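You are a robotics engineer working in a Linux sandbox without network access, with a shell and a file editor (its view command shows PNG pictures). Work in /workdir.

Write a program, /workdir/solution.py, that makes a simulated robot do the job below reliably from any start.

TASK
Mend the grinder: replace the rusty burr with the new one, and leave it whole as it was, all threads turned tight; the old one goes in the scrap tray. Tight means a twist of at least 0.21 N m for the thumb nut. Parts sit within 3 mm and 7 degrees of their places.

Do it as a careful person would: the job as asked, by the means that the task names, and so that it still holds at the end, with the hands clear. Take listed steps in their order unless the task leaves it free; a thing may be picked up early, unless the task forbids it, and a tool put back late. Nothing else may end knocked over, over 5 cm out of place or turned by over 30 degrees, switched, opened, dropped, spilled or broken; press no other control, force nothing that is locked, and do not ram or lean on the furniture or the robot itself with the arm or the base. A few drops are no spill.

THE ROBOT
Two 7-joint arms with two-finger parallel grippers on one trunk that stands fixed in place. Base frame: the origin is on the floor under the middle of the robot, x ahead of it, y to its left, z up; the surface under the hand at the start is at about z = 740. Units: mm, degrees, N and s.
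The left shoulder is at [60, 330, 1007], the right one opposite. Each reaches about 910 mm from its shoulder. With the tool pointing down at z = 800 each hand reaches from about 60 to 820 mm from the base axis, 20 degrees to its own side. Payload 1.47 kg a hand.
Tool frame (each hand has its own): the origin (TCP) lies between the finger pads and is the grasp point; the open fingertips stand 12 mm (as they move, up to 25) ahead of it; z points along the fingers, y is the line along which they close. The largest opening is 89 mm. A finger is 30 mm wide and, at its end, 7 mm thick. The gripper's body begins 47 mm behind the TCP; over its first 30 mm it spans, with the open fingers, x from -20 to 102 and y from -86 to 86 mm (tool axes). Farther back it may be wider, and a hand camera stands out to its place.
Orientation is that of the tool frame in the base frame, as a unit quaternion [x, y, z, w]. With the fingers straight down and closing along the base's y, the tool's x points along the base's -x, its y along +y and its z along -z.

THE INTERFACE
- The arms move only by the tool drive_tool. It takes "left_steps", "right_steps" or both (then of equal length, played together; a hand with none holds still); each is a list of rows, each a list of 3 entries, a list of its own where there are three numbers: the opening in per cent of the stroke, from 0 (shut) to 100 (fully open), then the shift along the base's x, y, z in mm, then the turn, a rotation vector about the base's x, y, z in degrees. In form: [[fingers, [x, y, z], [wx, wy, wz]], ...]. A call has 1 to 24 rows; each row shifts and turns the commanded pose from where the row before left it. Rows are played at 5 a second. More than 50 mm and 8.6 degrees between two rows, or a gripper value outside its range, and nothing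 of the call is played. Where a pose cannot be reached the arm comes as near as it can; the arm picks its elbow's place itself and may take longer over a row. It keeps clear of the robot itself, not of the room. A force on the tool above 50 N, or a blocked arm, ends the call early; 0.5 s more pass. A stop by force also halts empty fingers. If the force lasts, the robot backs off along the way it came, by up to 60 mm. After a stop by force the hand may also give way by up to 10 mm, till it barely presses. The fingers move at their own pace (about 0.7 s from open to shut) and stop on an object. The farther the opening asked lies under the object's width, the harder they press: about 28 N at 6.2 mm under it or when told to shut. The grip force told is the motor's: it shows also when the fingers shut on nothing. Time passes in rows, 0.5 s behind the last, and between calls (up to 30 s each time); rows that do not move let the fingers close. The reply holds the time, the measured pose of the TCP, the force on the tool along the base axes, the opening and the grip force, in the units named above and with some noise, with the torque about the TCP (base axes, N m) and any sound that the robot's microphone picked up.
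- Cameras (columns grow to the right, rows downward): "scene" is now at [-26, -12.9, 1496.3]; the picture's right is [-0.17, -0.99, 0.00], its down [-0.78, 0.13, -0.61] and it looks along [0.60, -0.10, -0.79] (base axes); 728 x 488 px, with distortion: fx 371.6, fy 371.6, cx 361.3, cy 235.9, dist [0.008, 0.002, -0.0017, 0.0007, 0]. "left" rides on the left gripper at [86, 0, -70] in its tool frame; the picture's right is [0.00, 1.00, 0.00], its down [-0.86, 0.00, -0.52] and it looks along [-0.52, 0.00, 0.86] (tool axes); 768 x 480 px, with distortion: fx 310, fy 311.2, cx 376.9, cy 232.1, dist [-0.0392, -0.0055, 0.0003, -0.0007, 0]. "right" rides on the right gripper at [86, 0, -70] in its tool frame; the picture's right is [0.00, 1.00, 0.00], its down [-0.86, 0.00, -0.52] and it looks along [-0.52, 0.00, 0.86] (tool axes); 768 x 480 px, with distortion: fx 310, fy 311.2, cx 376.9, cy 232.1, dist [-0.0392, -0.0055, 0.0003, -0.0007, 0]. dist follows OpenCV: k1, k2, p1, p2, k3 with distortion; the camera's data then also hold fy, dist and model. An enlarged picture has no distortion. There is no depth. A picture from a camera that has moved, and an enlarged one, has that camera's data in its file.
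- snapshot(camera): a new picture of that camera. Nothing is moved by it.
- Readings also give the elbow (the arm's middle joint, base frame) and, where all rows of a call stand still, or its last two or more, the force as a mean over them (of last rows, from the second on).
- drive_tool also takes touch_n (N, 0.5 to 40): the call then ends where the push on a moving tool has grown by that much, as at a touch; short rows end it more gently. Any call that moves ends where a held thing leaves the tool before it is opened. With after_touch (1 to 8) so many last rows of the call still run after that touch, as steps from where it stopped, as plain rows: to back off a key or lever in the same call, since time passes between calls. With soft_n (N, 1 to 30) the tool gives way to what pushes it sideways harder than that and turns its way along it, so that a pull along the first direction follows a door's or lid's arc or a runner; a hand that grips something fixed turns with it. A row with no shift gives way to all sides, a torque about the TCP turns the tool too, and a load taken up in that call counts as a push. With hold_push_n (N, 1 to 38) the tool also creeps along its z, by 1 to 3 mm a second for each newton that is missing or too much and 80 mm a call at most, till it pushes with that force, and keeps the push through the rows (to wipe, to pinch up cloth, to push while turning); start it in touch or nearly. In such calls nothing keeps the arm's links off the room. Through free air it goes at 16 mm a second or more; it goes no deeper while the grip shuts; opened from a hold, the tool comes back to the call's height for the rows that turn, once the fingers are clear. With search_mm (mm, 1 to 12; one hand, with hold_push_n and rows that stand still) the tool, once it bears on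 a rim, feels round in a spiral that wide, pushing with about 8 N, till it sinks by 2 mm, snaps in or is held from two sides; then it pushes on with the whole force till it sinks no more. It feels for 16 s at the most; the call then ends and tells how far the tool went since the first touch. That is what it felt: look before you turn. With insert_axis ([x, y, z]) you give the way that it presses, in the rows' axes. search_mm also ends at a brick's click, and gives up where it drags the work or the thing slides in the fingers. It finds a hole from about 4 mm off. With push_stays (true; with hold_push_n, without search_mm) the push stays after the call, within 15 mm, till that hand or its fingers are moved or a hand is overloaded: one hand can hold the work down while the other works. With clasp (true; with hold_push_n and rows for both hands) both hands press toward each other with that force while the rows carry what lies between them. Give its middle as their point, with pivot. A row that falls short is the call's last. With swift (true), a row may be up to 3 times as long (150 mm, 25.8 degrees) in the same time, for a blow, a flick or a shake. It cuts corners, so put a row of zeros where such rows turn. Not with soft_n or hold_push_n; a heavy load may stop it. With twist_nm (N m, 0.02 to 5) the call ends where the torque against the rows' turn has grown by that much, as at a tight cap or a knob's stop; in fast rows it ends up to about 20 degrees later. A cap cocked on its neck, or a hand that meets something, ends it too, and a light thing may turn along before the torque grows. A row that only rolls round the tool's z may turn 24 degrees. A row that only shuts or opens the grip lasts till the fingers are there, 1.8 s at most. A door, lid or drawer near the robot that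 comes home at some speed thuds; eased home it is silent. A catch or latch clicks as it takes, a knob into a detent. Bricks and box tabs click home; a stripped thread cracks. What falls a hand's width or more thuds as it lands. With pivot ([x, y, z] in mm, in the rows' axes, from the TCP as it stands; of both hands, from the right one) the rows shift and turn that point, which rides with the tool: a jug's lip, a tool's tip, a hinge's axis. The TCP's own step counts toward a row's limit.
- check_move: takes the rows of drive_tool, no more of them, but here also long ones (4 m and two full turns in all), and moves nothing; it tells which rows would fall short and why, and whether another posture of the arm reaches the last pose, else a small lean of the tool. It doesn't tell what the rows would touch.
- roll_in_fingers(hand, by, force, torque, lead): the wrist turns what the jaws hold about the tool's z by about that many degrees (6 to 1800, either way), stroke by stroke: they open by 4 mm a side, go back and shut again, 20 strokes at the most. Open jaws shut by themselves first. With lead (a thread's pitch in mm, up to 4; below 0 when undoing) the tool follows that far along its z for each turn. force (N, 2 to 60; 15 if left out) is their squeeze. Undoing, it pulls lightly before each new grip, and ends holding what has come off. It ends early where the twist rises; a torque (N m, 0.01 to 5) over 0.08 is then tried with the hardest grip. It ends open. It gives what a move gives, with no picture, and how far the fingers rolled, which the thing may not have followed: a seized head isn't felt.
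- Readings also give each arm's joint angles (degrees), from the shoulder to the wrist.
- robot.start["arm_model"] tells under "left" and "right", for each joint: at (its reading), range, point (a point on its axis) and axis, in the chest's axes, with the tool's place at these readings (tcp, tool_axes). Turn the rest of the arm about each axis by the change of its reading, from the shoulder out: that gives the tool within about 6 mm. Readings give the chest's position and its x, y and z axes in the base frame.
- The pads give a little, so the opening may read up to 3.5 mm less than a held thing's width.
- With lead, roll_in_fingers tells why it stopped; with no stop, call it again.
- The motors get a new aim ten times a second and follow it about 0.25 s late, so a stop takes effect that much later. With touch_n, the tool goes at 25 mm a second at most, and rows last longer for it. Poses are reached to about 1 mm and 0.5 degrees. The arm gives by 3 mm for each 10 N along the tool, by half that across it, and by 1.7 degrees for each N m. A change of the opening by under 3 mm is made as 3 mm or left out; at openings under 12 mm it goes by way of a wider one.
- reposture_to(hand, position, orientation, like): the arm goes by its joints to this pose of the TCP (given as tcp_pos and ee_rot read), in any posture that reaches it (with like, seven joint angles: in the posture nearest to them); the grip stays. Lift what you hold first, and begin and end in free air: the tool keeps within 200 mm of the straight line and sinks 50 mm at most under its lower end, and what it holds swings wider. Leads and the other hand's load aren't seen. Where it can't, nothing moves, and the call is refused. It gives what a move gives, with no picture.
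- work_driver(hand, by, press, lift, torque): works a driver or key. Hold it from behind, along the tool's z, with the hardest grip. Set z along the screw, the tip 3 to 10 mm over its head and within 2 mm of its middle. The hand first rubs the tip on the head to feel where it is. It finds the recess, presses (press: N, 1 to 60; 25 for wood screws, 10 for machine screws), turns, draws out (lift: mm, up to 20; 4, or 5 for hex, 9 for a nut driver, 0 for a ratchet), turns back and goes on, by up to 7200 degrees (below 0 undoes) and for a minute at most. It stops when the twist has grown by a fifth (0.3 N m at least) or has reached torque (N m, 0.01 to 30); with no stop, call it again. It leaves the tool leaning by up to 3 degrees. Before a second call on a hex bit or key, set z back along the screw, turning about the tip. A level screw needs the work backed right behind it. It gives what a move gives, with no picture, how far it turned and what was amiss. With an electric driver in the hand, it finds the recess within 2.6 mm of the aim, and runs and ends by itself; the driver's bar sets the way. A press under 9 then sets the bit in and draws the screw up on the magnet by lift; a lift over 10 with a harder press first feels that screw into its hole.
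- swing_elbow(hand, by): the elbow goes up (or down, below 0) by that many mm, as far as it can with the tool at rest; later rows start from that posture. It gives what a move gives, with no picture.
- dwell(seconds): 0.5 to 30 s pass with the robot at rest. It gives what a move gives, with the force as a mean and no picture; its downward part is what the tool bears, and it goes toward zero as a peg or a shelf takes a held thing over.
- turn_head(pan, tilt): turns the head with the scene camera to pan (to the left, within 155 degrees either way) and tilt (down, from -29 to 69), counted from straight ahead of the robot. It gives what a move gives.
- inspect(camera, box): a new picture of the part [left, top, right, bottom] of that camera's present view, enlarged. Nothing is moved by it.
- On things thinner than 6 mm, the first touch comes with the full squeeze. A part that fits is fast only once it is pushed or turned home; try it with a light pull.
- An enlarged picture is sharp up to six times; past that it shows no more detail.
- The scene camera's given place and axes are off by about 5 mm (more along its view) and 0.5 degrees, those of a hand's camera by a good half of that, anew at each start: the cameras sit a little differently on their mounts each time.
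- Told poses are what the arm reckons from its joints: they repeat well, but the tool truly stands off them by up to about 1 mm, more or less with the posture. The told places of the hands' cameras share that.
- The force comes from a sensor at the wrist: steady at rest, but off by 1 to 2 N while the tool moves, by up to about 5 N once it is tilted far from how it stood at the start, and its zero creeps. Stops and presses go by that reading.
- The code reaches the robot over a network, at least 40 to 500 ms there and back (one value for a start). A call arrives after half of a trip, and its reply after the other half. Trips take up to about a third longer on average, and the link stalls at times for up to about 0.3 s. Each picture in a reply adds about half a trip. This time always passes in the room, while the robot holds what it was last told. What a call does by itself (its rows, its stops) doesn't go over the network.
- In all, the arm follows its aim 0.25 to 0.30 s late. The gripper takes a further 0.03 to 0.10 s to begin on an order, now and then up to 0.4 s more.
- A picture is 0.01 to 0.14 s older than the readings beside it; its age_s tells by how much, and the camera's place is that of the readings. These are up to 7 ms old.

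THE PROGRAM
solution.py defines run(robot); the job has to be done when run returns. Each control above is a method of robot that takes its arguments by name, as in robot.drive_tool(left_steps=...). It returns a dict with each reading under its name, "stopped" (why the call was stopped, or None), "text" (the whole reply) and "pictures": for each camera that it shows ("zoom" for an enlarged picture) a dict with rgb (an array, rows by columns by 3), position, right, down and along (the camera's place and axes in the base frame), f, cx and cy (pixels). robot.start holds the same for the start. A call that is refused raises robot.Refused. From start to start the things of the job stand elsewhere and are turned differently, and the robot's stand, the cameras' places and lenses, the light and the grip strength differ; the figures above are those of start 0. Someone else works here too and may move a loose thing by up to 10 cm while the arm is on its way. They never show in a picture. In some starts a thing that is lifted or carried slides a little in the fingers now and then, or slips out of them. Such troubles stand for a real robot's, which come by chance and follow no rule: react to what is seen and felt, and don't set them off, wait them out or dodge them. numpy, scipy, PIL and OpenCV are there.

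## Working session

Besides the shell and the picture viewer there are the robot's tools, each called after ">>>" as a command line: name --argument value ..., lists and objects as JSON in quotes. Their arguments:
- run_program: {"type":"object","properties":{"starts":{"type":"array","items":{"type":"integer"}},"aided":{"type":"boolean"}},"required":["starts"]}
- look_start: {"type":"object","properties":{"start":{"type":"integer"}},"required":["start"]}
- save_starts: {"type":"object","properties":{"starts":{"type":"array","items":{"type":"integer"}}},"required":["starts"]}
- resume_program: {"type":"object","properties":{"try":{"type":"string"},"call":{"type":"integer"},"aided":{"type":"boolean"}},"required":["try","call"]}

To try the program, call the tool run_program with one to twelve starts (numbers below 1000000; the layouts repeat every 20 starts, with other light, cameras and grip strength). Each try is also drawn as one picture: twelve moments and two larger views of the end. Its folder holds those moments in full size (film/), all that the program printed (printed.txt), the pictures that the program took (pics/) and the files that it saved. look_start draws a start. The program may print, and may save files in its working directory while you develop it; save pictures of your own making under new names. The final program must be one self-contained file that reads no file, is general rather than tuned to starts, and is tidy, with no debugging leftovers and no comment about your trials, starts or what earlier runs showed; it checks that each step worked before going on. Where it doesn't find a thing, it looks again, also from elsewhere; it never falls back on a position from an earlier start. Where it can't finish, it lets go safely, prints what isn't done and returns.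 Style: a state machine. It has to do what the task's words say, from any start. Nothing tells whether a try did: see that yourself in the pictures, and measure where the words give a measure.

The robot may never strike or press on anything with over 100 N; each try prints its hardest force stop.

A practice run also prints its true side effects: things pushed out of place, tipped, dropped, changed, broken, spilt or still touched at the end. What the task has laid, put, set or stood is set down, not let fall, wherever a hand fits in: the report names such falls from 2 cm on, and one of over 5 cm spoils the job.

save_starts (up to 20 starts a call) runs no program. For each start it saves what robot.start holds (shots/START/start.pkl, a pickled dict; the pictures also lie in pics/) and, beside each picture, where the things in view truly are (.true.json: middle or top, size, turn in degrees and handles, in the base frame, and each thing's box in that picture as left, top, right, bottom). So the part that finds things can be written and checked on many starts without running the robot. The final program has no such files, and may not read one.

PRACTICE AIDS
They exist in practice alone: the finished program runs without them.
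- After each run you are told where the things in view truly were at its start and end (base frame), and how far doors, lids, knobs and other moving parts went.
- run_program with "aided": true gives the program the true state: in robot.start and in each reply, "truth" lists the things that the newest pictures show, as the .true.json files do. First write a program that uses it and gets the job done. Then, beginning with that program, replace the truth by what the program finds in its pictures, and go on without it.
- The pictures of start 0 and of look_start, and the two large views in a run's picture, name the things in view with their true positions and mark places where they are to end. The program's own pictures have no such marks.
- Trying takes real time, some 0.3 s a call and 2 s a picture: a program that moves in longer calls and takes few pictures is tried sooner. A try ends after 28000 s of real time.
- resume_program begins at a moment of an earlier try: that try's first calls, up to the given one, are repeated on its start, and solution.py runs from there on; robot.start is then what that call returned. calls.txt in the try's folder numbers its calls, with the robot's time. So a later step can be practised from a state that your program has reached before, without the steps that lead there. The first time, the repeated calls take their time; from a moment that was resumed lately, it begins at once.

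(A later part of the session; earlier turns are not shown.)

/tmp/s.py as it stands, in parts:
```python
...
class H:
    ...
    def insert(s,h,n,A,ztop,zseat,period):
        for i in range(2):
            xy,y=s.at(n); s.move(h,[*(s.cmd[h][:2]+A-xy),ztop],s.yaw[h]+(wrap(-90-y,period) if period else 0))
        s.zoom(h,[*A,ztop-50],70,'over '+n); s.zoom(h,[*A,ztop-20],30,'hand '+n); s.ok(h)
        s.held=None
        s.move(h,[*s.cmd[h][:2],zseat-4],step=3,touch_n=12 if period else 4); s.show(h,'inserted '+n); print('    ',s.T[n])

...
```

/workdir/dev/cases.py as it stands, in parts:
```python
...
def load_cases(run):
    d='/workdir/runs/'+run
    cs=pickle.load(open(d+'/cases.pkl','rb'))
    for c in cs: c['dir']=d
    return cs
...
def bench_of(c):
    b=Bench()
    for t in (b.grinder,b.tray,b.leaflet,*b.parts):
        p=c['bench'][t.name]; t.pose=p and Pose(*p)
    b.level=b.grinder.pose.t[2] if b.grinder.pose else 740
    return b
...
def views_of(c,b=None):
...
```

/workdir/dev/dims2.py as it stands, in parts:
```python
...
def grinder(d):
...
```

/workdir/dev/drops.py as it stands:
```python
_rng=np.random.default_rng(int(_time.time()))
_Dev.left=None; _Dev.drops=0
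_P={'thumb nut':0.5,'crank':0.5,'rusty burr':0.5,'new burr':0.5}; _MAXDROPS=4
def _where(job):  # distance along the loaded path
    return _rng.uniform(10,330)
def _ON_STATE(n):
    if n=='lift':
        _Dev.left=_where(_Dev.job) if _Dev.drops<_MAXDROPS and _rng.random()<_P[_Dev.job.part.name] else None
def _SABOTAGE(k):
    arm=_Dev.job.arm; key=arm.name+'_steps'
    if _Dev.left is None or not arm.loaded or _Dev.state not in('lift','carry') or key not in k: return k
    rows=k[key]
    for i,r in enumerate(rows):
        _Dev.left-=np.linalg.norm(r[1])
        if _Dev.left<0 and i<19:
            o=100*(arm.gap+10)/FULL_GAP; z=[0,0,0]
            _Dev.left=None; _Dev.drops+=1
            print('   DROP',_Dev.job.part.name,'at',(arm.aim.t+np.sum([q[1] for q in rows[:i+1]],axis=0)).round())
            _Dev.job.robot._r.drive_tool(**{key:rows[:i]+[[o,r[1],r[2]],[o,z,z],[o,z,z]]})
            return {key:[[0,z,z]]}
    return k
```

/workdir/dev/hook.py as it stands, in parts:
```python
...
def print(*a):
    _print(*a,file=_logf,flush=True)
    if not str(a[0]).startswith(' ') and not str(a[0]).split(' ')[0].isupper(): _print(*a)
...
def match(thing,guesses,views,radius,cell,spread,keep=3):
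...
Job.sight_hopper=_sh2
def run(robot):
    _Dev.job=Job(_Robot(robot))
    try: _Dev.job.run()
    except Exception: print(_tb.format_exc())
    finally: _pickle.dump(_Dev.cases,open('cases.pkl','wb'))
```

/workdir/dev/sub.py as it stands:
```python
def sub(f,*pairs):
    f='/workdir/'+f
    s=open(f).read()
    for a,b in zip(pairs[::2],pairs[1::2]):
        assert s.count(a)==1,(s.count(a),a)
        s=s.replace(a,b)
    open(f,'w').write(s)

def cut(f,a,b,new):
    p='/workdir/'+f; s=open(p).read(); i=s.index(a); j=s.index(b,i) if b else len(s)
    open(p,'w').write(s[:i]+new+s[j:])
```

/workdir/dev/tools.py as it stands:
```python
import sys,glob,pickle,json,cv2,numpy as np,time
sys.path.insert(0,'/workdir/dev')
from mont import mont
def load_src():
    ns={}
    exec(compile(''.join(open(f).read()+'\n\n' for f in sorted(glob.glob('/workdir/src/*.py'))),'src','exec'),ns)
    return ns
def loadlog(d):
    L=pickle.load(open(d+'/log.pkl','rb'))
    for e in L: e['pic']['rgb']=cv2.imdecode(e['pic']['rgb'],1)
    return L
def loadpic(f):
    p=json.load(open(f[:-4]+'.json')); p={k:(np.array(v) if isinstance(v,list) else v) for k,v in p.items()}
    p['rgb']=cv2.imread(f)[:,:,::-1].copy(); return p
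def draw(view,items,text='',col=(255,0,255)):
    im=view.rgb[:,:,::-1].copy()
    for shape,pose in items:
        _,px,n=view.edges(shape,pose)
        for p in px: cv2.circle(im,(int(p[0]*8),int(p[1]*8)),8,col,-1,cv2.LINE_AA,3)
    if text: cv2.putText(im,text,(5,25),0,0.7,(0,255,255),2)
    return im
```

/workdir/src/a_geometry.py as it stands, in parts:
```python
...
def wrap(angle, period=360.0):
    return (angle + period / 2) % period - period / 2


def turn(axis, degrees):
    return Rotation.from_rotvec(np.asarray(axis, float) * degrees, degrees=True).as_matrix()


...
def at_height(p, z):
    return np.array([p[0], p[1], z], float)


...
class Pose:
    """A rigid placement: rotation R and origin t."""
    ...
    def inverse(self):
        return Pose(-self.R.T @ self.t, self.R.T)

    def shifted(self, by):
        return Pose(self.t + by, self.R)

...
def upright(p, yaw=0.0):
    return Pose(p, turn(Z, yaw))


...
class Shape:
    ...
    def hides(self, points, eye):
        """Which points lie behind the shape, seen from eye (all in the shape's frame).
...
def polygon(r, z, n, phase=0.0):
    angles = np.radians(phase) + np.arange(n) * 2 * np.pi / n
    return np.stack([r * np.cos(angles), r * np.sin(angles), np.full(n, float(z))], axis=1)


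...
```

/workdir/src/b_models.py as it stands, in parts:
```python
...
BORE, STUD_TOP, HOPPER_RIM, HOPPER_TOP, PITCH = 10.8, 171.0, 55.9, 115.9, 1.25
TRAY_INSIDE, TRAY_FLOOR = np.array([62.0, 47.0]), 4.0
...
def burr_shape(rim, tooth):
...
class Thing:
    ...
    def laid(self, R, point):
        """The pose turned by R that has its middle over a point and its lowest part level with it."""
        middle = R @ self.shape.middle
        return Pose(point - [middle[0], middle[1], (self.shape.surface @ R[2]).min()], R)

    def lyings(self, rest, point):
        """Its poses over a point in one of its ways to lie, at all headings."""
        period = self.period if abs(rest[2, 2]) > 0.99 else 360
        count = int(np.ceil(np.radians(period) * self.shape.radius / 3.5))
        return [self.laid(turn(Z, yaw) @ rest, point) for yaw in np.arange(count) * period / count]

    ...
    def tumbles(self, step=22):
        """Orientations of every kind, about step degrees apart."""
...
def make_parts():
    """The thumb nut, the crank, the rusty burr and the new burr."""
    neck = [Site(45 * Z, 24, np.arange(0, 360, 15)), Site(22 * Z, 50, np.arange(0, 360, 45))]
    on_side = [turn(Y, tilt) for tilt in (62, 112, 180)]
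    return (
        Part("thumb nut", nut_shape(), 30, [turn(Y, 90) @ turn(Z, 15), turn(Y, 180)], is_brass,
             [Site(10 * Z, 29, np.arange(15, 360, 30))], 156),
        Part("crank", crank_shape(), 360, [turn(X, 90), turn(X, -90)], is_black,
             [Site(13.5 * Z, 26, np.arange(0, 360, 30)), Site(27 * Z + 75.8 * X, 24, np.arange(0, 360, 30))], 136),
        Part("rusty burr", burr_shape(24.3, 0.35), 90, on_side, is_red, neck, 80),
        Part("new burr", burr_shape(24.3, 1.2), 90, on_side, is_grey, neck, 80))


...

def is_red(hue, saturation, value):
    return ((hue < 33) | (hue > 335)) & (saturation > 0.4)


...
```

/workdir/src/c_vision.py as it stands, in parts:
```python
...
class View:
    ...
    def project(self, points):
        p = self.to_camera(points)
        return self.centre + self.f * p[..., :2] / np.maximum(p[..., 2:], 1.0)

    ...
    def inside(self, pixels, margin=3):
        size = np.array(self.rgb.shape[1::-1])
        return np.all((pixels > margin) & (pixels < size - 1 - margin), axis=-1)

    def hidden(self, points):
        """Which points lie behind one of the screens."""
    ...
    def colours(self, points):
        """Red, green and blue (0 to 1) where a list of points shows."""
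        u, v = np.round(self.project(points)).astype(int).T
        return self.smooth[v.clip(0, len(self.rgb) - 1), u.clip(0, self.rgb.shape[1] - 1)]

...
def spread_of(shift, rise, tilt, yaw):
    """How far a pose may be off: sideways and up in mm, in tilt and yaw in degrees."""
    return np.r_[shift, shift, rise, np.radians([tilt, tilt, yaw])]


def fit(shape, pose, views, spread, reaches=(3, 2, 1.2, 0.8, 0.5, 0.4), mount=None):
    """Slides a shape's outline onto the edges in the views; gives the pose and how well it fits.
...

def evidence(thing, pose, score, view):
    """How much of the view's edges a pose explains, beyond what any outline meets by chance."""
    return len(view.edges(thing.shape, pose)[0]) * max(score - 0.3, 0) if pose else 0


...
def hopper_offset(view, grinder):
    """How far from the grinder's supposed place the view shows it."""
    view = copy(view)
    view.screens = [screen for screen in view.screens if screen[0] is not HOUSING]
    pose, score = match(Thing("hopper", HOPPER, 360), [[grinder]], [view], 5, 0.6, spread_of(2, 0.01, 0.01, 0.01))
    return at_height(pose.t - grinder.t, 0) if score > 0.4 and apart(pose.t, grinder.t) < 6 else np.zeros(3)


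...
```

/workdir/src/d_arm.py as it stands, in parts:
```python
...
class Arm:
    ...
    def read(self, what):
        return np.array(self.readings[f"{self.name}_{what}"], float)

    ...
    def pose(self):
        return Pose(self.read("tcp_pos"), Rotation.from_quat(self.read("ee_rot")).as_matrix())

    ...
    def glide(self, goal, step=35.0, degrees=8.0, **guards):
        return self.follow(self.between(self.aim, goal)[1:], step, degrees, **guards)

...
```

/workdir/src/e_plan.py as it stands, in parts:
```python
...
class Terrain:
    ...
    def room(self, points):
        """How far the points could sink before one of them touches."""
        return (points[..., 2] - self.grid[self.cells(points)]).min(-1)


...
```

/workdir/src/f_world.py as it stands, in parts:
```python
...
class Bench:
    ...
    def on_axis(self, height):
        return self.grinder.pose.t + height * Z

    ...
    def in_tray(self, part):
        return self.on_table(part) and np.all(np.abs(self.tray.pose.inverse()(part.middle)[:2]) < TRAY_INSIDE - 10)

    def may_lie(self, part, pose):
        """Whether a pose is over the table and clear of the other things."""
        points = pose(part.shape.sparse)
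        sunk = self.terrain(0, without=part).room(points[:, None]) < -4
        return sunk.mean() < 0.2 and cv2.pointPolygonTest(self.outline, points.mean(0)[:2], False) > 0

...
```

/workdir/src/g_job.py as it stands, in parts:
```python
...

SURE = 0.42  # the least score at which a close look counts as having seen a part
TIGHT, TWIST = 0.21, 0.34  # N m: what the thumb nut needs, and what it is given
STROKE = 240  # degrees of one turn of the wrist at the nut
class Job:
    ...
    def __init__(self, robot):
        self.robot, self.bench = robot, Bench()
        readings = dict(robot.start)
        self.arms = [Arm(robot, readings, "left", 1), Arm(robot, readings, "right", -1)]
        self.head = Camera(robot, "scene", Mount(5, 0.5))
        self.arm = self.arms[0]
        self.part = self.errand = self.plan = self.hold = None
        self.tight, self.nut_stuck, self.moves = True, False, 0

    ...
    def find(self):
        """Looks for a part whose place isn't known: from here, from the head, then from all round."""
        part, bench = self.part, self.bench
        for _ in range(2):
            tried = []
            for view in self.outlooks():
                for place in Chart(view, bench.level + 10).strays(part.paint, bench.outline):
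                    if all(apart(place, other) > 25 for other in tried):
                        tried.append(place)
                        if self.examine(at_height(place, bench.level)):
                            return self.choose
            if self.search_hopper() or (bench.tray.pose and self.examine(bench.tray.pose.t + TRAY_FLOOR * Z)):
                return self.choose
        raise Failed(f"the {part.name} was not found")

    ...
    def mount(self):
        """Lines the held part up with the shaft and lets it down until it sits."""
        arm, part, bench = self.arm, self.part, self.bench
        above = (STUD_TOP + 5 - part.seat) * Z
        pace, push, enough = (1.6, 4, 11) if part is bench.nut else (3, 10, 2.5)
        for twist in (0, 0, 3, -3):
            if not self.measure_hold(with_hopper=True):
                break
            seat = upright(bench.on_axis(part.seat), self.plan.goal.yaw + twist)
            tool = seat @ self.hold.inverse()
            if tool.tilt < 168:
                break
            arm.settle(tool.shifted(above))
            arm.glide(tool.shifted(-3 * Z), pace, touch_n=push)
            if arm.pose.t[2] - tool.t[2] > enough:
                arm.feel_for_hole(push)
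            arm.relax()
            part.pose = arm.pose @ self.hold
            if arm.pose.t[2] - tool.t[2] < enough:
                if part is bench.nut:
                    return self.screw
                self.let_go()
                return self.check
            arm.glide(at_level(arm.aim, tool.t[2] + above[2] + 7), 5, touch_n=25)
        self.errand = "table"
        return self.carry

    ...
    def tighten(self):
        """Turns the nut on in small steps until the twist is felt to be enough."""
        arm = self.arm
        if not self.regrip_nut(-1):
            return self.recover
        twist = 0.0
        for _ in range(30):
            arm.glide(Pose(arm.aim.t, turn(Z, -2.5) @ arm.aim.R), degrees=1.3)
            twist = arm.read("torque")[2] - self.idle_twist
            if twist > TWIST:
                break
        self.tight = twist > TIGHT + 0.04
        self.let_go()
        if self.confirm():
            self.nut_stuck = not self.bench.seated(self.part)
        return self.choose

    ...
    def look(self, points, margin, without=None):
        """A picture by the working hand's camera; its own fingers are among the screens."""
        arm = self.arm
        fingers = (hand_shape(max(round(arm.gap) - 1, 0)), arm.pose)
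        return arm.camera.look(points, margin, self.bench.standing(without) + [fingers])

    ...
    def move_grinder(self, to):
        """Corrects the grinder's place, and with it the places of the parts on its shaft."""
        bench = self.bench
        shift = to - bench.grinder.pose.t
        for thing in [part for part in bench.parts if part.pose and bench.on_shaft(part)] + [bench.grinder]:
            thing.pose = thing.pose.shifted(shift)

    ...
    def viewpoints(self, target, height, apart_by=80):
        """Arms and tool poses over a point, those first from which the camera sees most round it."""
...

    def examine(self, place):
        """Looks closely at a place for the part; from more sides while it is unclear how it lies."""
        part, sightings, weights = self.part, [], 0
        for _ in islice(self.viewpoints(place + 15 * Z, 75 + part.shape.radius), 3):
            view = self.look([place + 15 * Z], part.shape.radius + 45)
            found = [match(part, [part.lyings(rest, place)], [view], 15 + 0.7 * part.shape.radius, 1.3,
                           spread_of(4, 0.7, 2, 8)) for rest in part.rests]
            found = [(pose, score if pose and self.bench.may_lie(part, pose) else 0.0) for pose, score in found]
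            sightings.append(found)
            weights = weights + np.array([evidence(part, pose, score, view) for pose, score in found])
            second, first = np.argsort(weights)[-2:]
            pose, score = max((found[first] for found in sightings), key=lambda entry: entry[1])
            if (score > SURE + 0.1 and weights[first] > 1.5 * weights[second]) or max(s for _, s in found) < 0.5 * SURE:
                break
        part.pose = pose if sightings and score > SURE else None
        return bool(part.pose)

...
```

View /tmp/a.png

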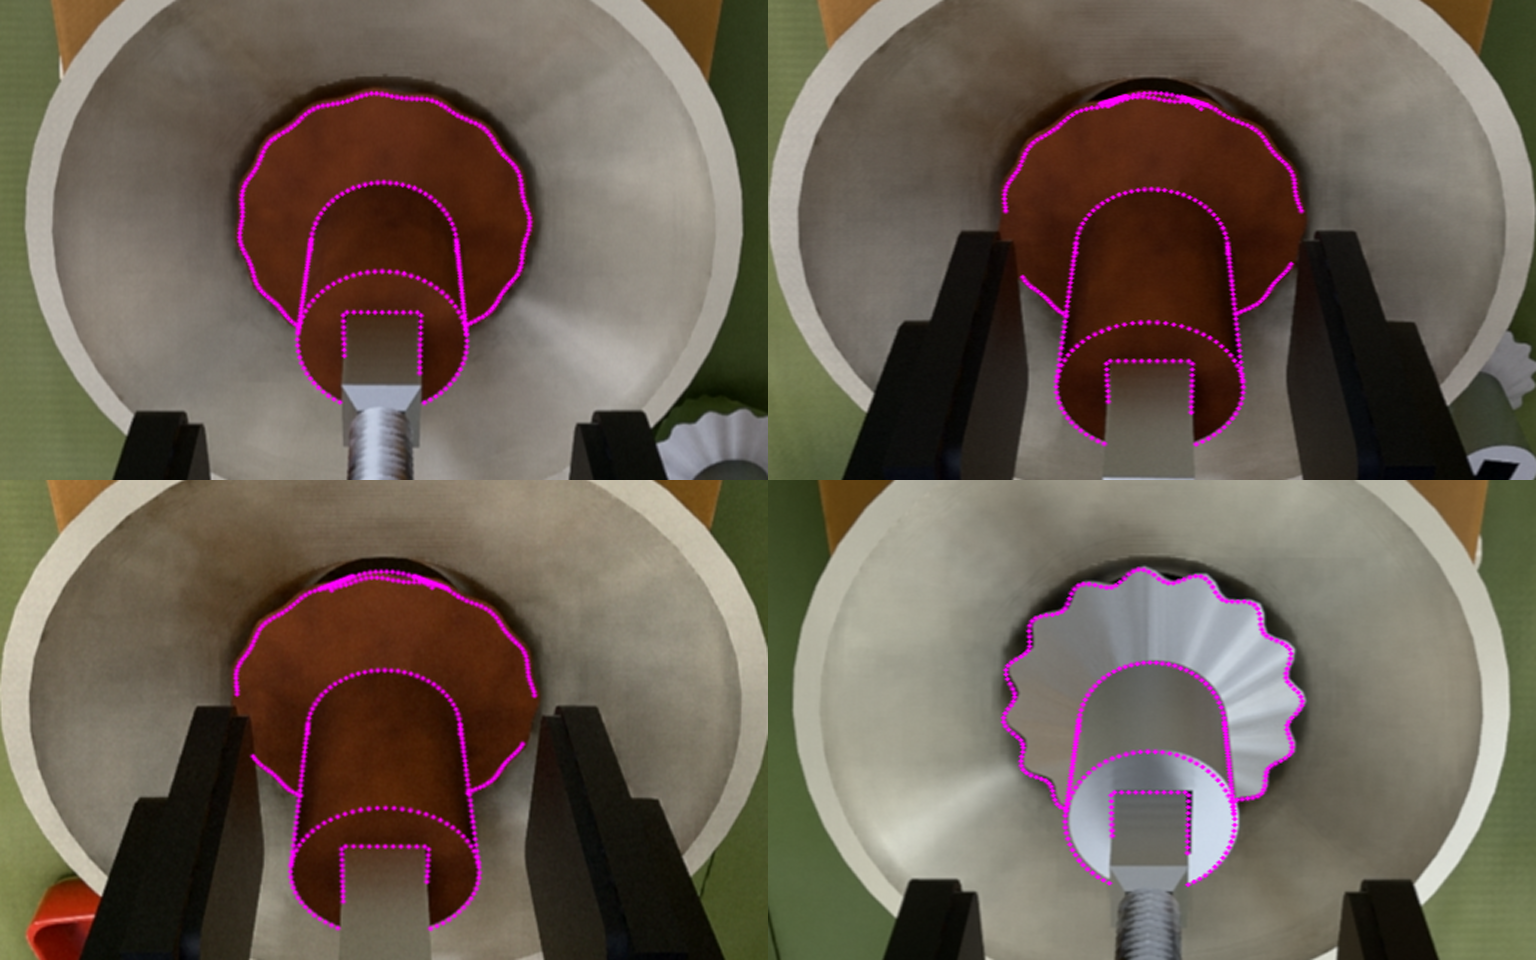

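```bash
cd /workdir && cat > /tmp/t3.py <<'E'
import sys; sys.path.insert(0,'/workdir/dev')
from cases import *
data=[]
for run in ('018_start1','018_start5','018_start6','017_start2','017_start3'):
    for c in load_cases(run):
        if c['who'] in('confirm','search_hopper','measure_hold') and c['thing']=='rusty burr' and c['pose'] is not None and c['score']>0.34 and c['k']<150:
            b=bench_of(c); data.append((run,c,Pose(*c['pose']),views_of(c,b)))
print([(d[0][-1],d[1]['k'],d[1]['who'][:4]) for d in data])
for rim,tooth in ((24.3,.35),(24.6,.35),(24.8,.35),(25.0,.35),(25.2,.35),(24.8,.2),(24.8,.5)):
    sh=burr_shape(rim,tooth); out=[]
    for run,c,p,vs in data:
        out.append(max(fit(sh,p@Pose(R=turn(Z,a)),vs,spread_of(1,1,1,2),(1.2,.8,.5,.4))[1] for a in (0,)))
    print(rim,tooth,np.round(out,2),np.mean(out).round(3))
E
python /tmp/t3.py
```

```text
[('1', 34, 'conf'), ('1', 36, 'conf'), ('1', 40, 'sear'), ('1', 142, 'sear'), ('5', 30, 'conf'), ('5', 32, 'conf'), ('5', 33, 'meas'), ('5', 34, 'conf'), ('6', 30, 'conf'), ('6', 32, 'conf'), ('6', 33, 'meas'), ('6', 34, 'conf'), ('2', 26, 'conf'), ('2', 27, 'conf'), ('2', 28, 'meas'), ('2', 30, 'meas'), ('2', 32, 'conf'), ('3', 24, 'conf'), ('3', 25, 'conf'), ('3', 26, 'meas'), ('3', 28, 'conf')]
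24.3 0.35 [0.43 0.54 0.29 0.25 0.43 0.52 0.68 0.67 0.43 0.49 0.68 0.68 0.48 0.52
 0.69 0.73 0.65 0.42 0.49 0.71 0.63] 0.543
24.6 0.35 [0.59 0.64 0.34 0.31 0.6  0.62 0.74 0.73 0.56 0.58 0.74 0.74 0.62 0.62
 0.77 0.8  0.72 0.57 0.65 0.75 0.71] 0.638
24.8 0.35 [0.67 0.72 0.39 0.37 0.67 0.7  0.77 0.79 0.65 0.66 0.79 0.81 0.72 0.7
 0.82 0.83 0.81 0.66 0.69 0.79 0.78] 0.704
25.0 0.35 [0.72 0.78 0.45 0.41 0.73 0.76 0.79 0.83 0.73 0.72 0.8  0.85 0.77 0.75
 0.82 0.84 0.84 0.72 0.74 0.8  0.82] 0.746
25.2 0.35 [0.72 0.78 0.48 0.42 0.73 0.77 0.75 0.83 0.73 0.76 0.77 0.85 0.77 0.77
 0.8  0.76 0.84 0.73 0.75 0.76 0.81] 0.742
24.8 0.2 [0.66 0.72 0.39 0.37 0.66 0.7  0.76 0.77 0.65 0.66 0.77 0.78 0.71 0.7
 0.8  0.82 0.77 0.66 0.69 0.77 0.75] 0.693
24.8 0.5 [0.66 0.71 0.39 0.36 0.65 0.7  0.76 0.78 0.63 0.65 0.77 0.79 0.71 0.7
 0.79 0.81 0.79 0.65 0.68 0.76 0.76] 0.69
```

```bash
cd /workdir && sed -i 's/burr_shape(24.3, 0.35)/burr_shape(25.1, 0.35)/' src/b_models.py && cat > /tmp/t4.py <<'E'
import sys; sys.path.insert(0,'/workdir/dev')
from cases import *
def hsv(c): return cv2.cvtColor(c.reshape(1,-1,3),cv2.COLOR_RGB2HSV)[0]
def st(h): 
    hue=wrap(h[:,0]); return 'hue %s sat %s val %s'%(np.percentile(hue,[10,50,90]).round(),np.percentile(h[:,1],[10,50,90]).round(2),np.percentile(h[:,2],[10,50,90]).round(2))
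for run in ('018_start1','018_start5','018_start6','017_start2','017_start3','017_start4','017_start1'):
    for c in load_cases(run):
        if c['who'] in('confirm','measure_hold') and c['thing']=='rusty burr' and c['pose'] is not None and c['score']>0.45:
            b=bench_of(c); v=views_of(c,b)[0]; p=Pose(*c['pose'])
            pts=p(b.rusty.shape.sparse*[.8,.8,1]); pts=pts[v.inside(v.project(pts))&~v.hidden(pts)]
            s='%s %d z%.0f rust '%(run,c['k'],p.t[2])+st(hsv(v.colours(pts)))
            if b.in_tray(b.rusty):
                pts=b.tray.pose(np.array([[x,y,4] for x in range(-60,61,4) for y in range(-45,46,4)],float)); pts=pts[v.inside(v.project(pts))&~v.hidden(pts)&(np.linalg.norm(pts-p.t,axis=1)>32)]
                pts=pts[~b.rusty.shape.hides(p.inverse()(pts),p.inverse()(v.eye))]
                s+='\n        tray '+st(hsv(v.colours(pts)))
            print(s)
E
python /tmp/t4.py
```

```text
018_start1 34 z820 rust hue [18. 19. 21.] sat [0.76 0.8  0.91] val [0.23 0.31 0.36]
018_start1 36 z820 rust hue [17. 19. 20.] sat [0.77 0.85 0.93] val [0.19 0.26 0.34]
018_start5 30 z820 rust hue [20. 21. 23.] sat [0.77 0.81 0.92] val [0.27 0.38 0.44]
018_start5 32 z820 rust hue [20. 21. 22.] sat [0.79 0.87 0.94] val [0.21 0.29 0.38]
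018_start5 33 z924 rust hue [20. 21. 23.] sat [0.77 0.87 0.94] val [0.2  0.38 0.47]
018_start5 34 z745 rust hue [20. 21. 22.] sat [0.76 0.8  0.95] val [0.3  0.48 0.58]
        tray hue [-1.  2.  9.] sat [0.6  0.69 0.95] val [0.44 0.55 0.67]
018_start6 30 z821 rust hue [16. 17. 19.] sat [0.71 0.76 0.88] val [0.26 0.36 0.42]
018_start6 32 z820 rust hue [14. 16. 19.] sat [0.74 0.82 0.91] val [0.19 0.27 0.35]
018_start6 33 z925 rust hue [13. 17. 20.] sat [0.72 0.83 0.92] val [0.18 0.34 0.43]
018_start6 34 z746 rust hue [17. 19. 20.] sat [0.7  0.76 0.93] val [0.28 0.46 0.56]
        tray hue [-10.  -4.   7.] sat [0.6  0.67 0.93] val [0.38 0.52 0.64]
017_start2 26 z820 rust hue [15. 17. 19.] sat [0.69 0.73 0.85] val [0.28 0.38 0.44]
017_start2 27 z820 rust hue [14. 16. 19.] sat [0.71 0.8  0.9 ] val [0.19 0.28 0.36]
017_start2 28 z924 rust hue [14. 17. 20.] sat [0.7  0.81 0.91] val [0.19 0.34 0.42]
017_start2 30 z769 rust hue [13. 17. 19.] sat [0.66 0.76 0.9 ] val [0.18 0.36 0.46]
017_start2 32 z745 rust hue [16. 17. 19.] sat [0.68 0.73 0.87] val [0.3  0.41 0.47]
        tray hue [-11.  -6.  10.] sat [0.5  0.56 0.95] val [0.31 0.49 0.57]
017_start3 24 z820 rust hue [17. 19. 21.] sat [0.73 0.77 0.88] val [0.28 0.38 0.44]
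017_start3 25 z820 rust hue [16. 18. 20.] sat [0.75 0.83 0.91] val [0.2  0.27 0.38]
017_start3 26 z923 rust hue [16. 19. 22.] sat [0.74 0.85 0.93] val [0.18 0.34 0.43]
017_start3 28 z745 rust hue [18. 19. 20.] sat [0.71 0.76 0.88] val [0.35 0.48 0.55]
        tray hue [-8. -4.  5.] sat [0.48 0.54 0.84] val [0.42 0.56 0.63]
017_start4 32 z820 rust hue [17. 18. 21.] sat [0.71 0.75 0.88] val [0.25 0.34 0.4 ]
017_start4 33 z820 rust hue [15. 18. 19.] sat [0.73 0.83 0.91] val [0.17 0.23 0.32]
017_start1 32 z824 rust hue [18. 19. 21.] sat [0.76 0.8  0.91] val [0.22 0.31 0.36]
017_start1 33 z821 rust hue [17. 19. 20.] sat [0.77 0.86 0.93] val [0.18 0.25 0.34]
017_start1 47 z773 rust hue [19. 21. 22.] sat [0.77 0.82 0.87] val [0.31 0.39 0.48]
017_start1 48 z773 rust hue [19. 20. 22.] sat [0.79 0.85 0.93] val [0.21 0.33 0.4 ]
017_start1 49 z804 rust hue [17. 20. 22.] sat [0.78 0.83 0.93] val [0.18 0.34 0.44]
017_start1 51 z779 rust hue [19. 20. 21.] sat [0.76 0.8  0.88] val [0.3  0.38 0.45]
        tray hue [-7. -4.  8.] sat [0.55 0.61 0.96] val [0.33 0.45 0.5 ]
```

```bash
cd /workdir && for r in 018_start5 018_start6; do grep -A22 "^TIGHTEN" runs/$r/log.txt | cut -c1-170; grep -B3 -A14 "^SCREW" runs/$r/log.txt | cut -c1-170| head -24; done; tail -30 runs/018_start5/calls.txt | cut -c1-200
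```

```text
TIGHTEN #248 t=479 cpu=41 left thumb nut shaft
   #249  1 [570.9, 39.9, 924.1] F [0.0, 0.0, -0.3] T [0.01, 0.01, 0.01] gap 45.3 J7 -138.3
   #250  2 [569.1, 37.0, 925.2] F [0.1, 0.0, -0.3] T [0.01, 0.02, 0.01] gap 45.3 J7 -138.1
   #251  11 [569.1, 36.8, 925.2] F [0.0, -0.2, -0.3] T [0.02, 0.01, 0.0] gap 45.3 J7 87.0
   #252  1 [569.2, 37.3, 925.2] F [-0.2, 0.1, -0.3] T [0.0, 0.02, 0.01] gap 28.8 J7 86.9
   #253  2 [569.1, 37.3, 925.1] F [-0.3, -0.2, -0.5] T [-0.01, 0.06, 0.09] gap 28.8 J7 84.6
   #254  2 [569.0, 37.3, 925.1] F [-0.9, 0.3, 0.6] T [-0.04, 0.09, 0.12] gap 28.8 J7 82.4
   #255  2 [568.9, 37.4, 925.1] F [0.8, -0.1, -0.7] T [0.1, 0.02, 0.07] gap 28.8 J7 80.2
   #256  2 [568.9, 37.4, 925.1] F [-1.1, 0.3, -0.2] T [-0.05, 0.05, 0.17] gap 28.8 J7 77.9
   #257  2 [568.8, 37.4, 925.1] F [0.1, 0.2, -0.4] T [-0.03, 0.15, 0.14] gap 28.8 J7 75.7
   #258  2 [568.8, 37.5, 925.1] F [0.1, -0.2, -0.2] T [0.16, 0.2, 0.12] gap 28.8 J7 73.6
   #259  2 [568.7, 37.5, 925.1] F [1.8, -0.8, -0.4] T [0.12, 0.12, 0.19] gap 28.8 J7 71.2
   #260  2 [568.7, 37.5, 925.1] F [-2.3, 0.0, 0.9] T [0.06, -0.01, 0.29] gap 28.8 J7 69.1
   #261  2 [568.3, 37.6, 925.2] F [0.6, -0.1, -0.3] T [0.04, 0.1, 0.27] gap 28.8 J7 66.1
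   #262  2 [568.3, 37.7, 925.2] F [0.2, 0.4, -0.6] T [-0.18, -0.1, 0.25] gap 29.1 J7 63.5
   #263  2 [568.2, 37.6, 925.2] F [-0.3, 0.2, -0.4] T [0.03, 0.15, 0.4] gap 29.1 J7 61.8
   #264  1 [568.3, 37.5, 925.4] F [0.1, 0.1, -0.3] T [-0.02, 0.03, 0.01] gap 45.3 J7 61.3
   #265  3 [568.5, 37.5, 975.3] F [0.1, 0.2, -0.6] T [-0.03, 0.02, 0.0] gap 45.3 J7 63.3
   m054 #266 hopper_offset hopper 0.91 [569.0 39.3 740.6 yaw -0.5 tilt 0.0] mid [569.   39.3 837.3] colour 1.00 (0.1s)
   hopper trim [0.3  1.89 0.  ]
   m055 #266 confirm thumb nut 0.84 [569.1 39.3 896.4 yaw -23.0 tilt 0.2] mid [569.1  39.3 903.9] colour 1.00 TRUE [570.0, 40.0, 903.0] yaw -112.0 tilt 0 (0.3s)
FINISH #266 t=502 cpu=42 left thumb nut shaft
The grinder is mended.
   #206 stopped in row 7 (left hand): the force on th 15 [569.0, 35.6, 941.2] F [0.2, 0.0, 0.1] T [0.0, 0.02, 0.0] gap 28.8 J7 -85.2
   #207 SEARCH stopped in row 1 (left hand): it sank and bears again, or is held from two sides; the commanded pose is now the measured one | ['time: 369.1', "left joints
   #207 stopped in row 1 (left hand): it sank and bea 1 [569.6, 39.5, 932.6] F [1.4, 0.4, 0.2] T [0.01, 0.09, 0.02] gap 28.8 J7 -85.3
SCREW #208 t=370 cpu=41 left thumb nut shaft
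   #248 stopped in row 20 (left hand): the torque gre 20 [570.9, 40.0, 924.0] F [0.9, 0.5, -0.4] T [-0.02, 0.02, -0.08] gap 28.8 J7 -138.9
TIGHTEN #248 t=479 cpu=41 left thumb nut shaft
   #249  1 [570.9, 39.9, 924.1] F [0.0, 0.0, -0.3] T [0.01, 0.01, 0.01] gap 45.3 J7 -138.3
   #250  2 [569.1, 37.0, 925.2] F [0.1, 0.0, -0.3] T [0.01, 0.02, 0.01] gap 45.3 J7 -138.1
   #251  11 [569.1, 36.8, 925.2] F [0.0, -0.2, -0.3] T [0.02, 0.01, 0.0] gap 45.3 J7 87.0
   #252  1 [569.2, 37.3, 925.2] F [-0.2, 0.1, -0.3] T [0.0, 0.02, 0.01] gap 28.8 J7 86.9
   #253  2 [569.1, 37.3, 925.1] F [-0.3, -0.2, -0.5] T [-0.01, 0.06, 0.09] gap 28.8 J7 84.6
   #254  2 [569.0, 37.3, 925.1] F [-0.9, 0.3, 0.6] T [-0.04, 0.09, 0.12] gap 28.8 J7 82.4
   #255  2 [568.9, 37.4, 925.1] F [0.8, -0.1, -0.7] T [0.1, 0.02, 0.07] gap 28.8 J7 80.2
   #256  2 [568.9, 37.4, 925.1] F [-1.1, 0.3, -0.2] T [-0.05, 0.05, 0.17] gap 28.8 J7 77.9
   #257  2 [568.8, 37.4, 925.1] F [0.1, 0.2, -0.4] T [-0.03, 0.15, 0.14] gap 28.8 J7 75.7
   #258  2 [568.8, 37.5, 925.1] F [0.1, -0.2, -0.2] T [0.16, 0.2, 0.12] gap 28.8 J7 73.6
   #259  2 [568.7, 37.5, 925.1] F [1.8, -0.8, -0.4] T [0.12, 0.12, 0.19] gap 28.8 J7 71.2
   #260  2 [568.7, 37.5, 925.1] F [-2.3, 0.0, 0.9] T [0.06, -0.01, 0.29] gap 28.8 J7 69.1
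TIGHTEN #260 t=450 cpu=48 left thumb nut shaft
   #261  1 [572.4, 39.0, 927.5] F [-0.9, 0.3, -0.3] T [-0.05, -0.13, -0.02] gap 45.1 J7 -144.3
   #262  2 [568.7, 35.9, 926.9] F [-0.8, -0.3, -0.1] T [0.04, -0.12, -0.01] gap 45.1 J7 -143.7
   #263  11 [569.5, 36.2, 927.4] F [-0.7, 0.3, -0.2] T [-0.04, -0.11, -0.02] gap 45.1 J7 79.2
   #264  1 [569.2, 36.4, 927.1] F [-1.9, 0.3, -0.1] T [0.03, -0.16, -0.03] gap 28.8 J7 79.1
   #265  2 [569.1, 36.5, 927.1] F [-1.6, 0.4, -0.3] T [-0.05, -0.09, 0.09] gap 28.8 J7 76.8
   #266  2 [569.0, 36.5, 927.1] F [-0.5, 0.1, -0.1] T [0.04, -0.06, 0.06] gap 28.8 J7 74.7
   #267  2 [568.9, 36.3, 927.0] F [-1.3, 0.4, -0.1] T [-0.04, -0.11, 0.14] gap 28.8 J7 72.4
   #268  2 [568.8, 36.4, 927.0] F [-2.2, 0.2, 0.1] T [-0.04, -0.17, 0.12] gap 28.8 J7 70.2
   #269  2 [568.7, 36.4, 927.0] F [-1.2, -0.4, -0.2] T [0.0, -0.22, 0.19] gap 28.8 J7 67.9
   #270  2 [568.6, 36.5, 927.0] F [-4.5, 1.3, 1.0] T [0.03, -0.08, 0.2] gap 28.8 J7 65.6
   #271  2 [568.6, 36.5, 927.0] F [-4.5, 1.8, 0.6] T [-0.03, -0.08, 0.26] gap 28.8 J7 63.5
   #272  2 [568.5, 36.5, 927.0] F [-4.0, 0.9, 0.3] T [-0.02, -0.09, 0.3] gap 29.2 J7 61.1
   #273  2 [568.4, 36.5, 926.9] F [-4.7, 2.4, 0.3] T [-0.05, -0.11, 0.32] gap 29.2 J7 59.3
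   #274  2 [568.0, 36.6, 926.8] F [-4.8, 2.0, 1.0] T [0.12, -0.02, 0.38] gap 29.2 J7 57.1
   #275  1 [568.0, 36.5, 926.8] F [-0.8, -0.2, -0.3] T [0.03, -0.12, -0.02] gap 45.1 J7 57.1
   #276  3 [569.0, 36.7, 977.4] F [-0.7, 0.1, -0.7] T [-0.01, -0.09, -0.01] gap 45.1 J7 58.5
   m061 #277 hopper_offset hopper 0.92 [570.3 37.4 740.9 yaw -0.3 tilt 0.0] mid [570.3  37.4 837.6] colour 1.00 (0.2s)
   hopper trim [1.26 1.46 0.  ]
   m062 #277 confirm thumb nut 0.85 [570.3 37.4 896.6 yaw 97.8 tilt 0.5] mid [570.3  37.5 904.1] colour 1.00 TRUE [570.0, 40.0, 903.0] yaw 9.0 tilt 0 (0.3s)
FINISH #277 t=469 cpu=49 left thumb nut shaft
The grinder is mended.
   OFFSET [-0.7 -2.1  0. ]
   hopper trim [-0.67 -2.09  0.  ]
   #214 stopped in row 11 (left hand): the force on t 15 [569.3, 37.0, 936.8] F [-0.4, 0.5, -0.1] T [-0.04, -0.07, -0.01] gap 28.8 J7 -90.5
SCREW #215 t=343 cpu=48 left thumb nut shaft
   #260 stopped in row 20 (left hand): the torque gre 20 [572.3, 39.1, 927.3] F [-0.7, 0.7, -0.3] T [-0.04, -0.11, -0.05] gap 28.8 J7 -144.3
TIGHTEN #260 t=450 cpu=48 left thumb nut shaft
   #261  1 [572.4, 39.0, 927.5] F [-0.9, 0.3, -0.3] T [-0.05, -0.13, -0.02] gap 45.1 J7 -144.3
   #262  2 [568.7, 35.9, 926.9] F [-0.8, -0.3, -0.1] T [0.04, -0.12, -0.01] gap 45.1 J7 -143.7
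   #263  11 [569.5, 36.2, 927.4] F [-0.7, 0.3, -0.2] T [-0.04, -0.11, -0.02] gap 45.1 J7 79.2
   #264  1 [569.2, 36.4, 927.1] F [-1.9, 0.3, -0.1] T [0.03, -0.16, -0.03] gap 28.8 J7 79.1
   #265  2 [569.1, 36.5, 927.1] F [-1.6, 0.4, -0.3] T [-0.05, -0.09, 0.09] gap 28.8 J7 76.8
   #266  2 [569.0, 36.5, 927.1] F [-0.5, 0.1, -0.1] T [0.04, -0.06, 0.06] gap 28.8 J7 74.7
   #267  2 [568.9, 36.3, 927.0] F [-1.3, 0.4, -0.1] T [-0.04, -0.11, 0.14] gap 28.8 J7 72.4
   #268  2 [568.8, 36.4, 927.0] F [-2.2, 0.2, 0.1] T [-0.04, -0.17, 0.12] gap 28.8 J7 70.2
   #269  2 [568.7, 36.4, 927.0] F [-1.2, -0.4, -0.2] T [0.0, -0.22, 0.19] gap 28.8 J7 67.9
   #270  2 [568.6, 36.5, 927.0] F [-4.5, 1.3, 1.0] T [0.03, -0.08, 0.2] gap 28.8 J7 65.6
   #271  2 [568.6, 36.5, 927.0] F [-4.5, 1.8, 0.6] T [-0.03, -0.08, 0.26] gap 28.8 J7 63.5
   #272  2 [568.5, 36.5, 927.0] F [-4.0, 0.9, 0.3] T [-0.02, -0.09, 0.3] gap 29.2 J7 61.1
238 447.2 s drive_tool
239 453.5 s drive_tool
240 454.9 s drive_tool
241 457.8 s drive_tool
242 459.4 s drive_tool
243 465.7 s drive_tool
244 467.2 s drive_tool
245 468.4 s drive_tool
246 471.3 s drive_tool
247 472.7 s drive_tool
248 479.2 s drive_tool
249 480.4 s drive_tool
250 481.5 s drive_tool
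251 484.5 s drive_tool
252 485.6 s drive_tool
253 486.8 s drive_tool
254 487.9 s drive_tool
255 489.1 s drive_tool
256 490.2 s drive_tool
257 491.4 s drive_tool
258 492.5 s drive_tool
259 493.6 s drive_tool
260 494.8 s drive_tool
261 495.9 s drive_tool
262 497.8 s drive_tool
263 499.0 s drive_tool
264 500.9 s drive_tool
265 502.2 s drive_tool
266 502.4 s inspect
267 508.4 s drive_tool
```

```bash
cd /workdir && python - <<'E'
import sys; sys.path.insert(0,'dev')
from sub import *
sub('src/b_models.py','on_side, is_red, neck','on_side, is_rust, neck',
'''def is_red(hue''','''def is_rust(hue, saturation, value):
    return (hue > 9) & (hue < 33) & (saturation > 0.5)


def is_red(hue''')
sub('src/g_job.py',
'''SURE = 0.42  # the least score at which a close look counts as having seen a part
TIGHT, TWIST = 0.21, 0.34''','''SURE, LIKELY = 0.42, 0.3  # the least scores at which a part counts as seen, and as worth a closer look
TIGHT, TWIST = 0.21, 0.31''',
'''self.tight, self.nut_stuck, self.moves = True, False, 0''','''self.tight, self.nut_stuck, self.idle_twist, self.moves = True, False, 0.0, 0''',
'''        twist = 0.0
        for _ in range(30):
            arm.glide(Pose(arm.aim.t, turn(Z, -2.5) @ arm.aim.R), degrees=1.3)
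            twist = arm.read("torque")[2] - self.idle_twist
            if twist > TWIST:
                break
        self.tight = twist > TIGHT + 0.04
''','''        twists = [0.0, 0.0, 0.0]
        while len(twists) < 40 and np.mean(twists[-3:]) < TWIST:
            arm.glide(Pose(arm.aim.t, turn(Z, -2.5) @ arm.aim.R), degrees=1.3)
            twists.append(arm.read("torque")[2] - self.idle_twist)
        self.tight = np.mean(twists[-3:]) > TIGHT + 0.04
''',
'''            if arm.pose.t[2] - tool.t[2] < enough:
                if part is bench.nut:
                    return self.screw
''','''            if arm.pose.t[2] - tool.t[2] < enough:
                if part is bench.nut:
                    self.move_grinder(at_height(part.pose.t, bench.level))
                    return self.screw
''',
'''        for _ in range(2):
            tried = []
''','''        for anyhow in (False, True):
            tried = []
''',
'''if self.examine(at_height(place, bench.level)):''','''if self.examine(at_height(place, bench.level), anyhow):''',
'''            if self.search_hopper() or (bench.tray.pose and self.examine(bench.tray.pose.t + TRAY_FLOOR * Z)):
''','''            if self.search_hopper() or self.examine(bench.tray.pose.t + TRAY_FLOOR * Z, anyhow):
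''')
cut('src/g_job.py','    def examine(self, place):','def run(robot):','''    def examine(self, place, anyhow):
        """Looks closely at a place for the part; from more sides while it is unclear how it lies.

        With anyhow it may also lean on something.
        """
        part, views, sightings, weights = self.part, [], [], 0
        pose, score = None, 0.0
        for _ in islice(self.viewpoints(place + 15 * Z, 75 + part.shape.radius), 3):
            view = self.look([place + 15 * Z], part.shape.radius + 45)
            found = [match(part, [part.lyings(rest, place)], [view], 15 + 0.7 * part.shape.radius, 1.3,
                           spread_of(4, 0.7, 2, 8)) for rest in part.rests]
            found = [(pose, score if pose and self.bench.may_lie(part, pose) else 0.0) for pose, score in found]
            views.append(view)
            sightings.append(found)
            weights = weights + np.array([evidence(part, pose, score, view) for pose, score in found])
            second, first = np.argsort(weights)[-2:]
            pose, score = best_of(found[first] for found in sightings)
            clear = score > SURE + 0.1 and weights[first] > 1.5 * weights[second]
            if clear or best_of(found)[1] < (0.1 if anyhow else LIKELY):
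                break
        if anyhow and len(views) > 1 and score < SURE + 0.1:
            pose, score = best_of([(pose, score), self.tumbled(views, place + polygon(15, 0, 3))])
        part.pose = pose if score > SURE else None
        return bool(part.pose)

    def search_hopper(self):
        """Looks from three sides for the part on the shaft or lying anyhow in the hopper."""
        part, bench = self.part, self.bench
        centre = bench.on_axis(HOPPER_TOP + 15)
        views = [self.look([centre], 60 + part.shape.radius) for _ in islice(self.viewpoints(centre + 45 * Z, 95), 3)]
        for view in views:
            view.told = view.told @ Pose(hopper_offset(view, bench.grinder.pose))
        threaded = [[upright(bench.on_axis(height), bench.crank_yaw + yaw) for height in np.arange(part.seat, STUD_TOP, 3)
                     for yaw in np.arange(0, part.period, np.degrees(3.5 / part.shape.radius))]]
        pose, score = match(part, threaded, views, 1, 1.3, spread_of(1, 3, 3, 5))
        if score < SURE:
            pose, score = best_of([(pose, score), self.tumbled(views, centre + polygon(34, 0, 6))])
        part.pose = pose if score > LIKELY else None
        return bool(part.pose)

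    def tumbled(self, views, places):
        """The best fit of the part, turned any way and lying on whatever is near the places."""
        part, terrain = self.part, self.bench.terrain(2)
        guesses = [[part.laid(R, place) for R in part.tumbles()] for place in places]
        guesses = [[pose.shifted(-terrain.room(pose(part.shape.sparse)) * Z) for pose in group] for group in guesses]
        return match(part, guesses, views, 20, 2, spread_of(6, 10, 15, 15), keep=5)


''')
sub('src/c_vision.py','''def evidence(''','''def best_of(sightings):
    """The (pose, score) with the highest score."""
    return max(sightings, key=lambda sighting: sighting[1])


def evidence(''')
E
dev/build.sh dev/hook.py dev/drops.py
```

```text
(no output)
```

>>> run_program --starts '[1,4,7,8]' --aided true

```text
start 1: the program ran to its end; ended at 891 s after 599 calls; force stops 0; side effects: none; picture: runs/019_start1/film.png
truly, at the start (base frame, mm): burr middle [671.0, -85.0, 768.0], turned 172.0 degrees; grinder crank middle [570.0, 2.0, 897.0], turned -90.0 degrees; thumb nut middle [570.0, 40.0, 903.0], turned -90.0 degrees; rusty burr middle [570.0, 40.0, 848.0], turned -90.0 degrees; scrap top [543.0, -192.0, 744.0], turned -61.0 degrees; scrap tray middle [543.0, -192.0, 751.0], turned -61.0 degrees
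truly, at the end (base frame, mm): burr middle [692.0, -182.0, 768.0], turned 171.0 degrees; grinder crank middle [481.0, 209.0, 761.0], turned -86.0 degrees; thumb nut middle [413.0, 61.0, 747.0], turned -41.0 degrees; rusty burr middle [535.0, -186.0, 769.0], turned 30.0 degrees; scrap top [543.0, -198.0, 744.0], turned -63.0 degrees
The thumb nut slipped out of the fingers.
Trouble: the left arm was held up: out of reach
The crank slipped out of the fingers.
The rusty burr slipped out of the fingers.
Trouble: the left arm was held up: out of reach
Trouble: the left arm was held up: out of reach
Trouble: the left arm was held up: out of reach
Trouble: the left arm was held up: out of reach
Trouble: the left arm was held up: out of reach
Not done: the new burr on the shaft, the crank on the shaft, the thumb nut on and tight.

start 4: the program ran to its end; ended at 282 s after 188 calls; force stops 0; side effects: none; picture: runs/019_start4/film.png
truly, at the start (base frame, mm): burr middle [520.0, 227.0, 768.0], turned 56.0 degrees; grinder crank middle [570.0, 2.0, 897.0], turned -90.0 degrees; thumb nut middle [570.0, 40.0, 903.0], turned -90.0 degrees; rusty burr middle [570.0, 40.0, 848.0], turned -90.0 degrees; scrap top [489.0, -161.0, 744.0], turned -80.0 degrees; scrap tray middle [489.0, -161.0, 751.0], turned -80.0 degrees
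truly, at the end (base frame, mm): burr middle [520.0, 227.0, 768.0], turned 56.0 degrees; grinder crank middle [388.0, 225.0, 761.0], turned -94.0 degrees; thumb nut middle [410.0, 90.0, 747.0], turned 149.0 degrees; rusty burr middle [492.0, -161.0, 772.0], turned -90.0 degrees; scrap top [489.0, -161.0, 744.0], turned -80.0 degrees; leaflet middle [834.0, 168.0, 873.0], turned -105.0 degrees
Trouble: the left arm was held up: out of reach
Trouble: the left arm was held up: out of reach
Trouble: the left arm was held up: out of reach
Trouble: the left arm was held up: out of reach
Trouble: the left arm was held up: out of reach
Trouble: the left arm was held up: out of reach
The arm could not withdraw.
Not done: the new burr on the shaft, the crank on the shaft, the thumb nut on and tight.

start 7: the program ran to its end; ended at 295 s after 150 calls; force stops 0; side effects: am burr worn was dropped, not set down; picture: runs/019_start7/film.png
truly, at the start (base frame, mm): burr middle [535.0, 191.0, 768.0], turned -89.0 degrees; grinder crank middle [570.0, 2.0, 897.0], turned -90.0 degrees; thumb nut middle [570.0, 40.0, 903.0], turned -90.0 degrees; rusty burr middle [570.0, 40.0, 848.0], turned -90.0 degrees; scrap top [619.0, -183.0, 744.0], turned -97.0 degrees
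truly, at the end (base frame, mm): burr middle [535.0, 191.0, 768.0], turned -89.0 degrees; grinder crank middle [412.0, -33.0, 761.0], turned -79.0 degrees; thumb nut middle [302.0, 78.0, 747.0], turned -75.0 degrees; rusty burr middle [606.0, -115.0, 761.0], turned -40.0 degrees; scrap top [617.0, -206.0, 744.0], turned -86.0 degrees; leaflet middle [811.0, -21.0, 873.0], turned -96.0 degrees; scrap tray middle [617.0, -206.0, 751.0], turned -86.0 degrees
The thumb nut slipped out of the fingers.
Trouble: the right arm was held up: out of reach
The crank slipped out of the fingers.
Trouble: the left arm was held up: out of reach
Trouble: the right arm was held up: out of reach
Trouble: the right arm was held up: out of reach
Trouble: the right arm was held up: out of reach
Trouble: the right arm was held up: out of reach
The arm could not withdraw.
Not done: the rusty burr in the scrap tray, the new burr on the shaft, the crank on the shaft, the thumb nut on and tight.

start 8: the program ran to its end; ended at 568 s after 319 calls; force stops 0; side effects: none; picture: runs/019_start8/film.png
truly, at the start (base frame, mm): burr middle [613.0, 146.0, 768.0], turned 47.0 degrees; grinder crank middle [570.0, -48.0, 897.0], turned -90.0 degrees; thumb nut middle [570.0, -10.0, 903.0], turned -90.0 degrees; rusty burr middle [570.0, -10.0, 848.0], turned -90.0 degrees; scrap top [481.0, -190.0, 744.0], turned -103.0 degrees; scrap tray middle [481.0, -190.0, 751.0], turned -103.0 degrees
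truly, at the end (base frame, mm): burr middle [570.0, -10.0, 848.0], turned 90.0 degrees; grinder crank middle [570.0, -47.0, 897.0], turned -91.0 degrees; thumb nut middle [570.0, -10.0, 903.0], turned -83.0 degrees; rusty burr middle [475.0, -207.0, 769.0], turned -89.0 degrees; scrap top [479.0, -203.0, 744.0], turned -107.0 degrees; scrap tray middle [479.0, -203.0, 751.0], turned -107.0 degrees
The thumb nut slipped out of the fingers.
Trouble: the left arm was held up: out of reach
The crank slipped out of the fingers.
The rusty burr slipped out of the fingers.
The grinder is mended.
```

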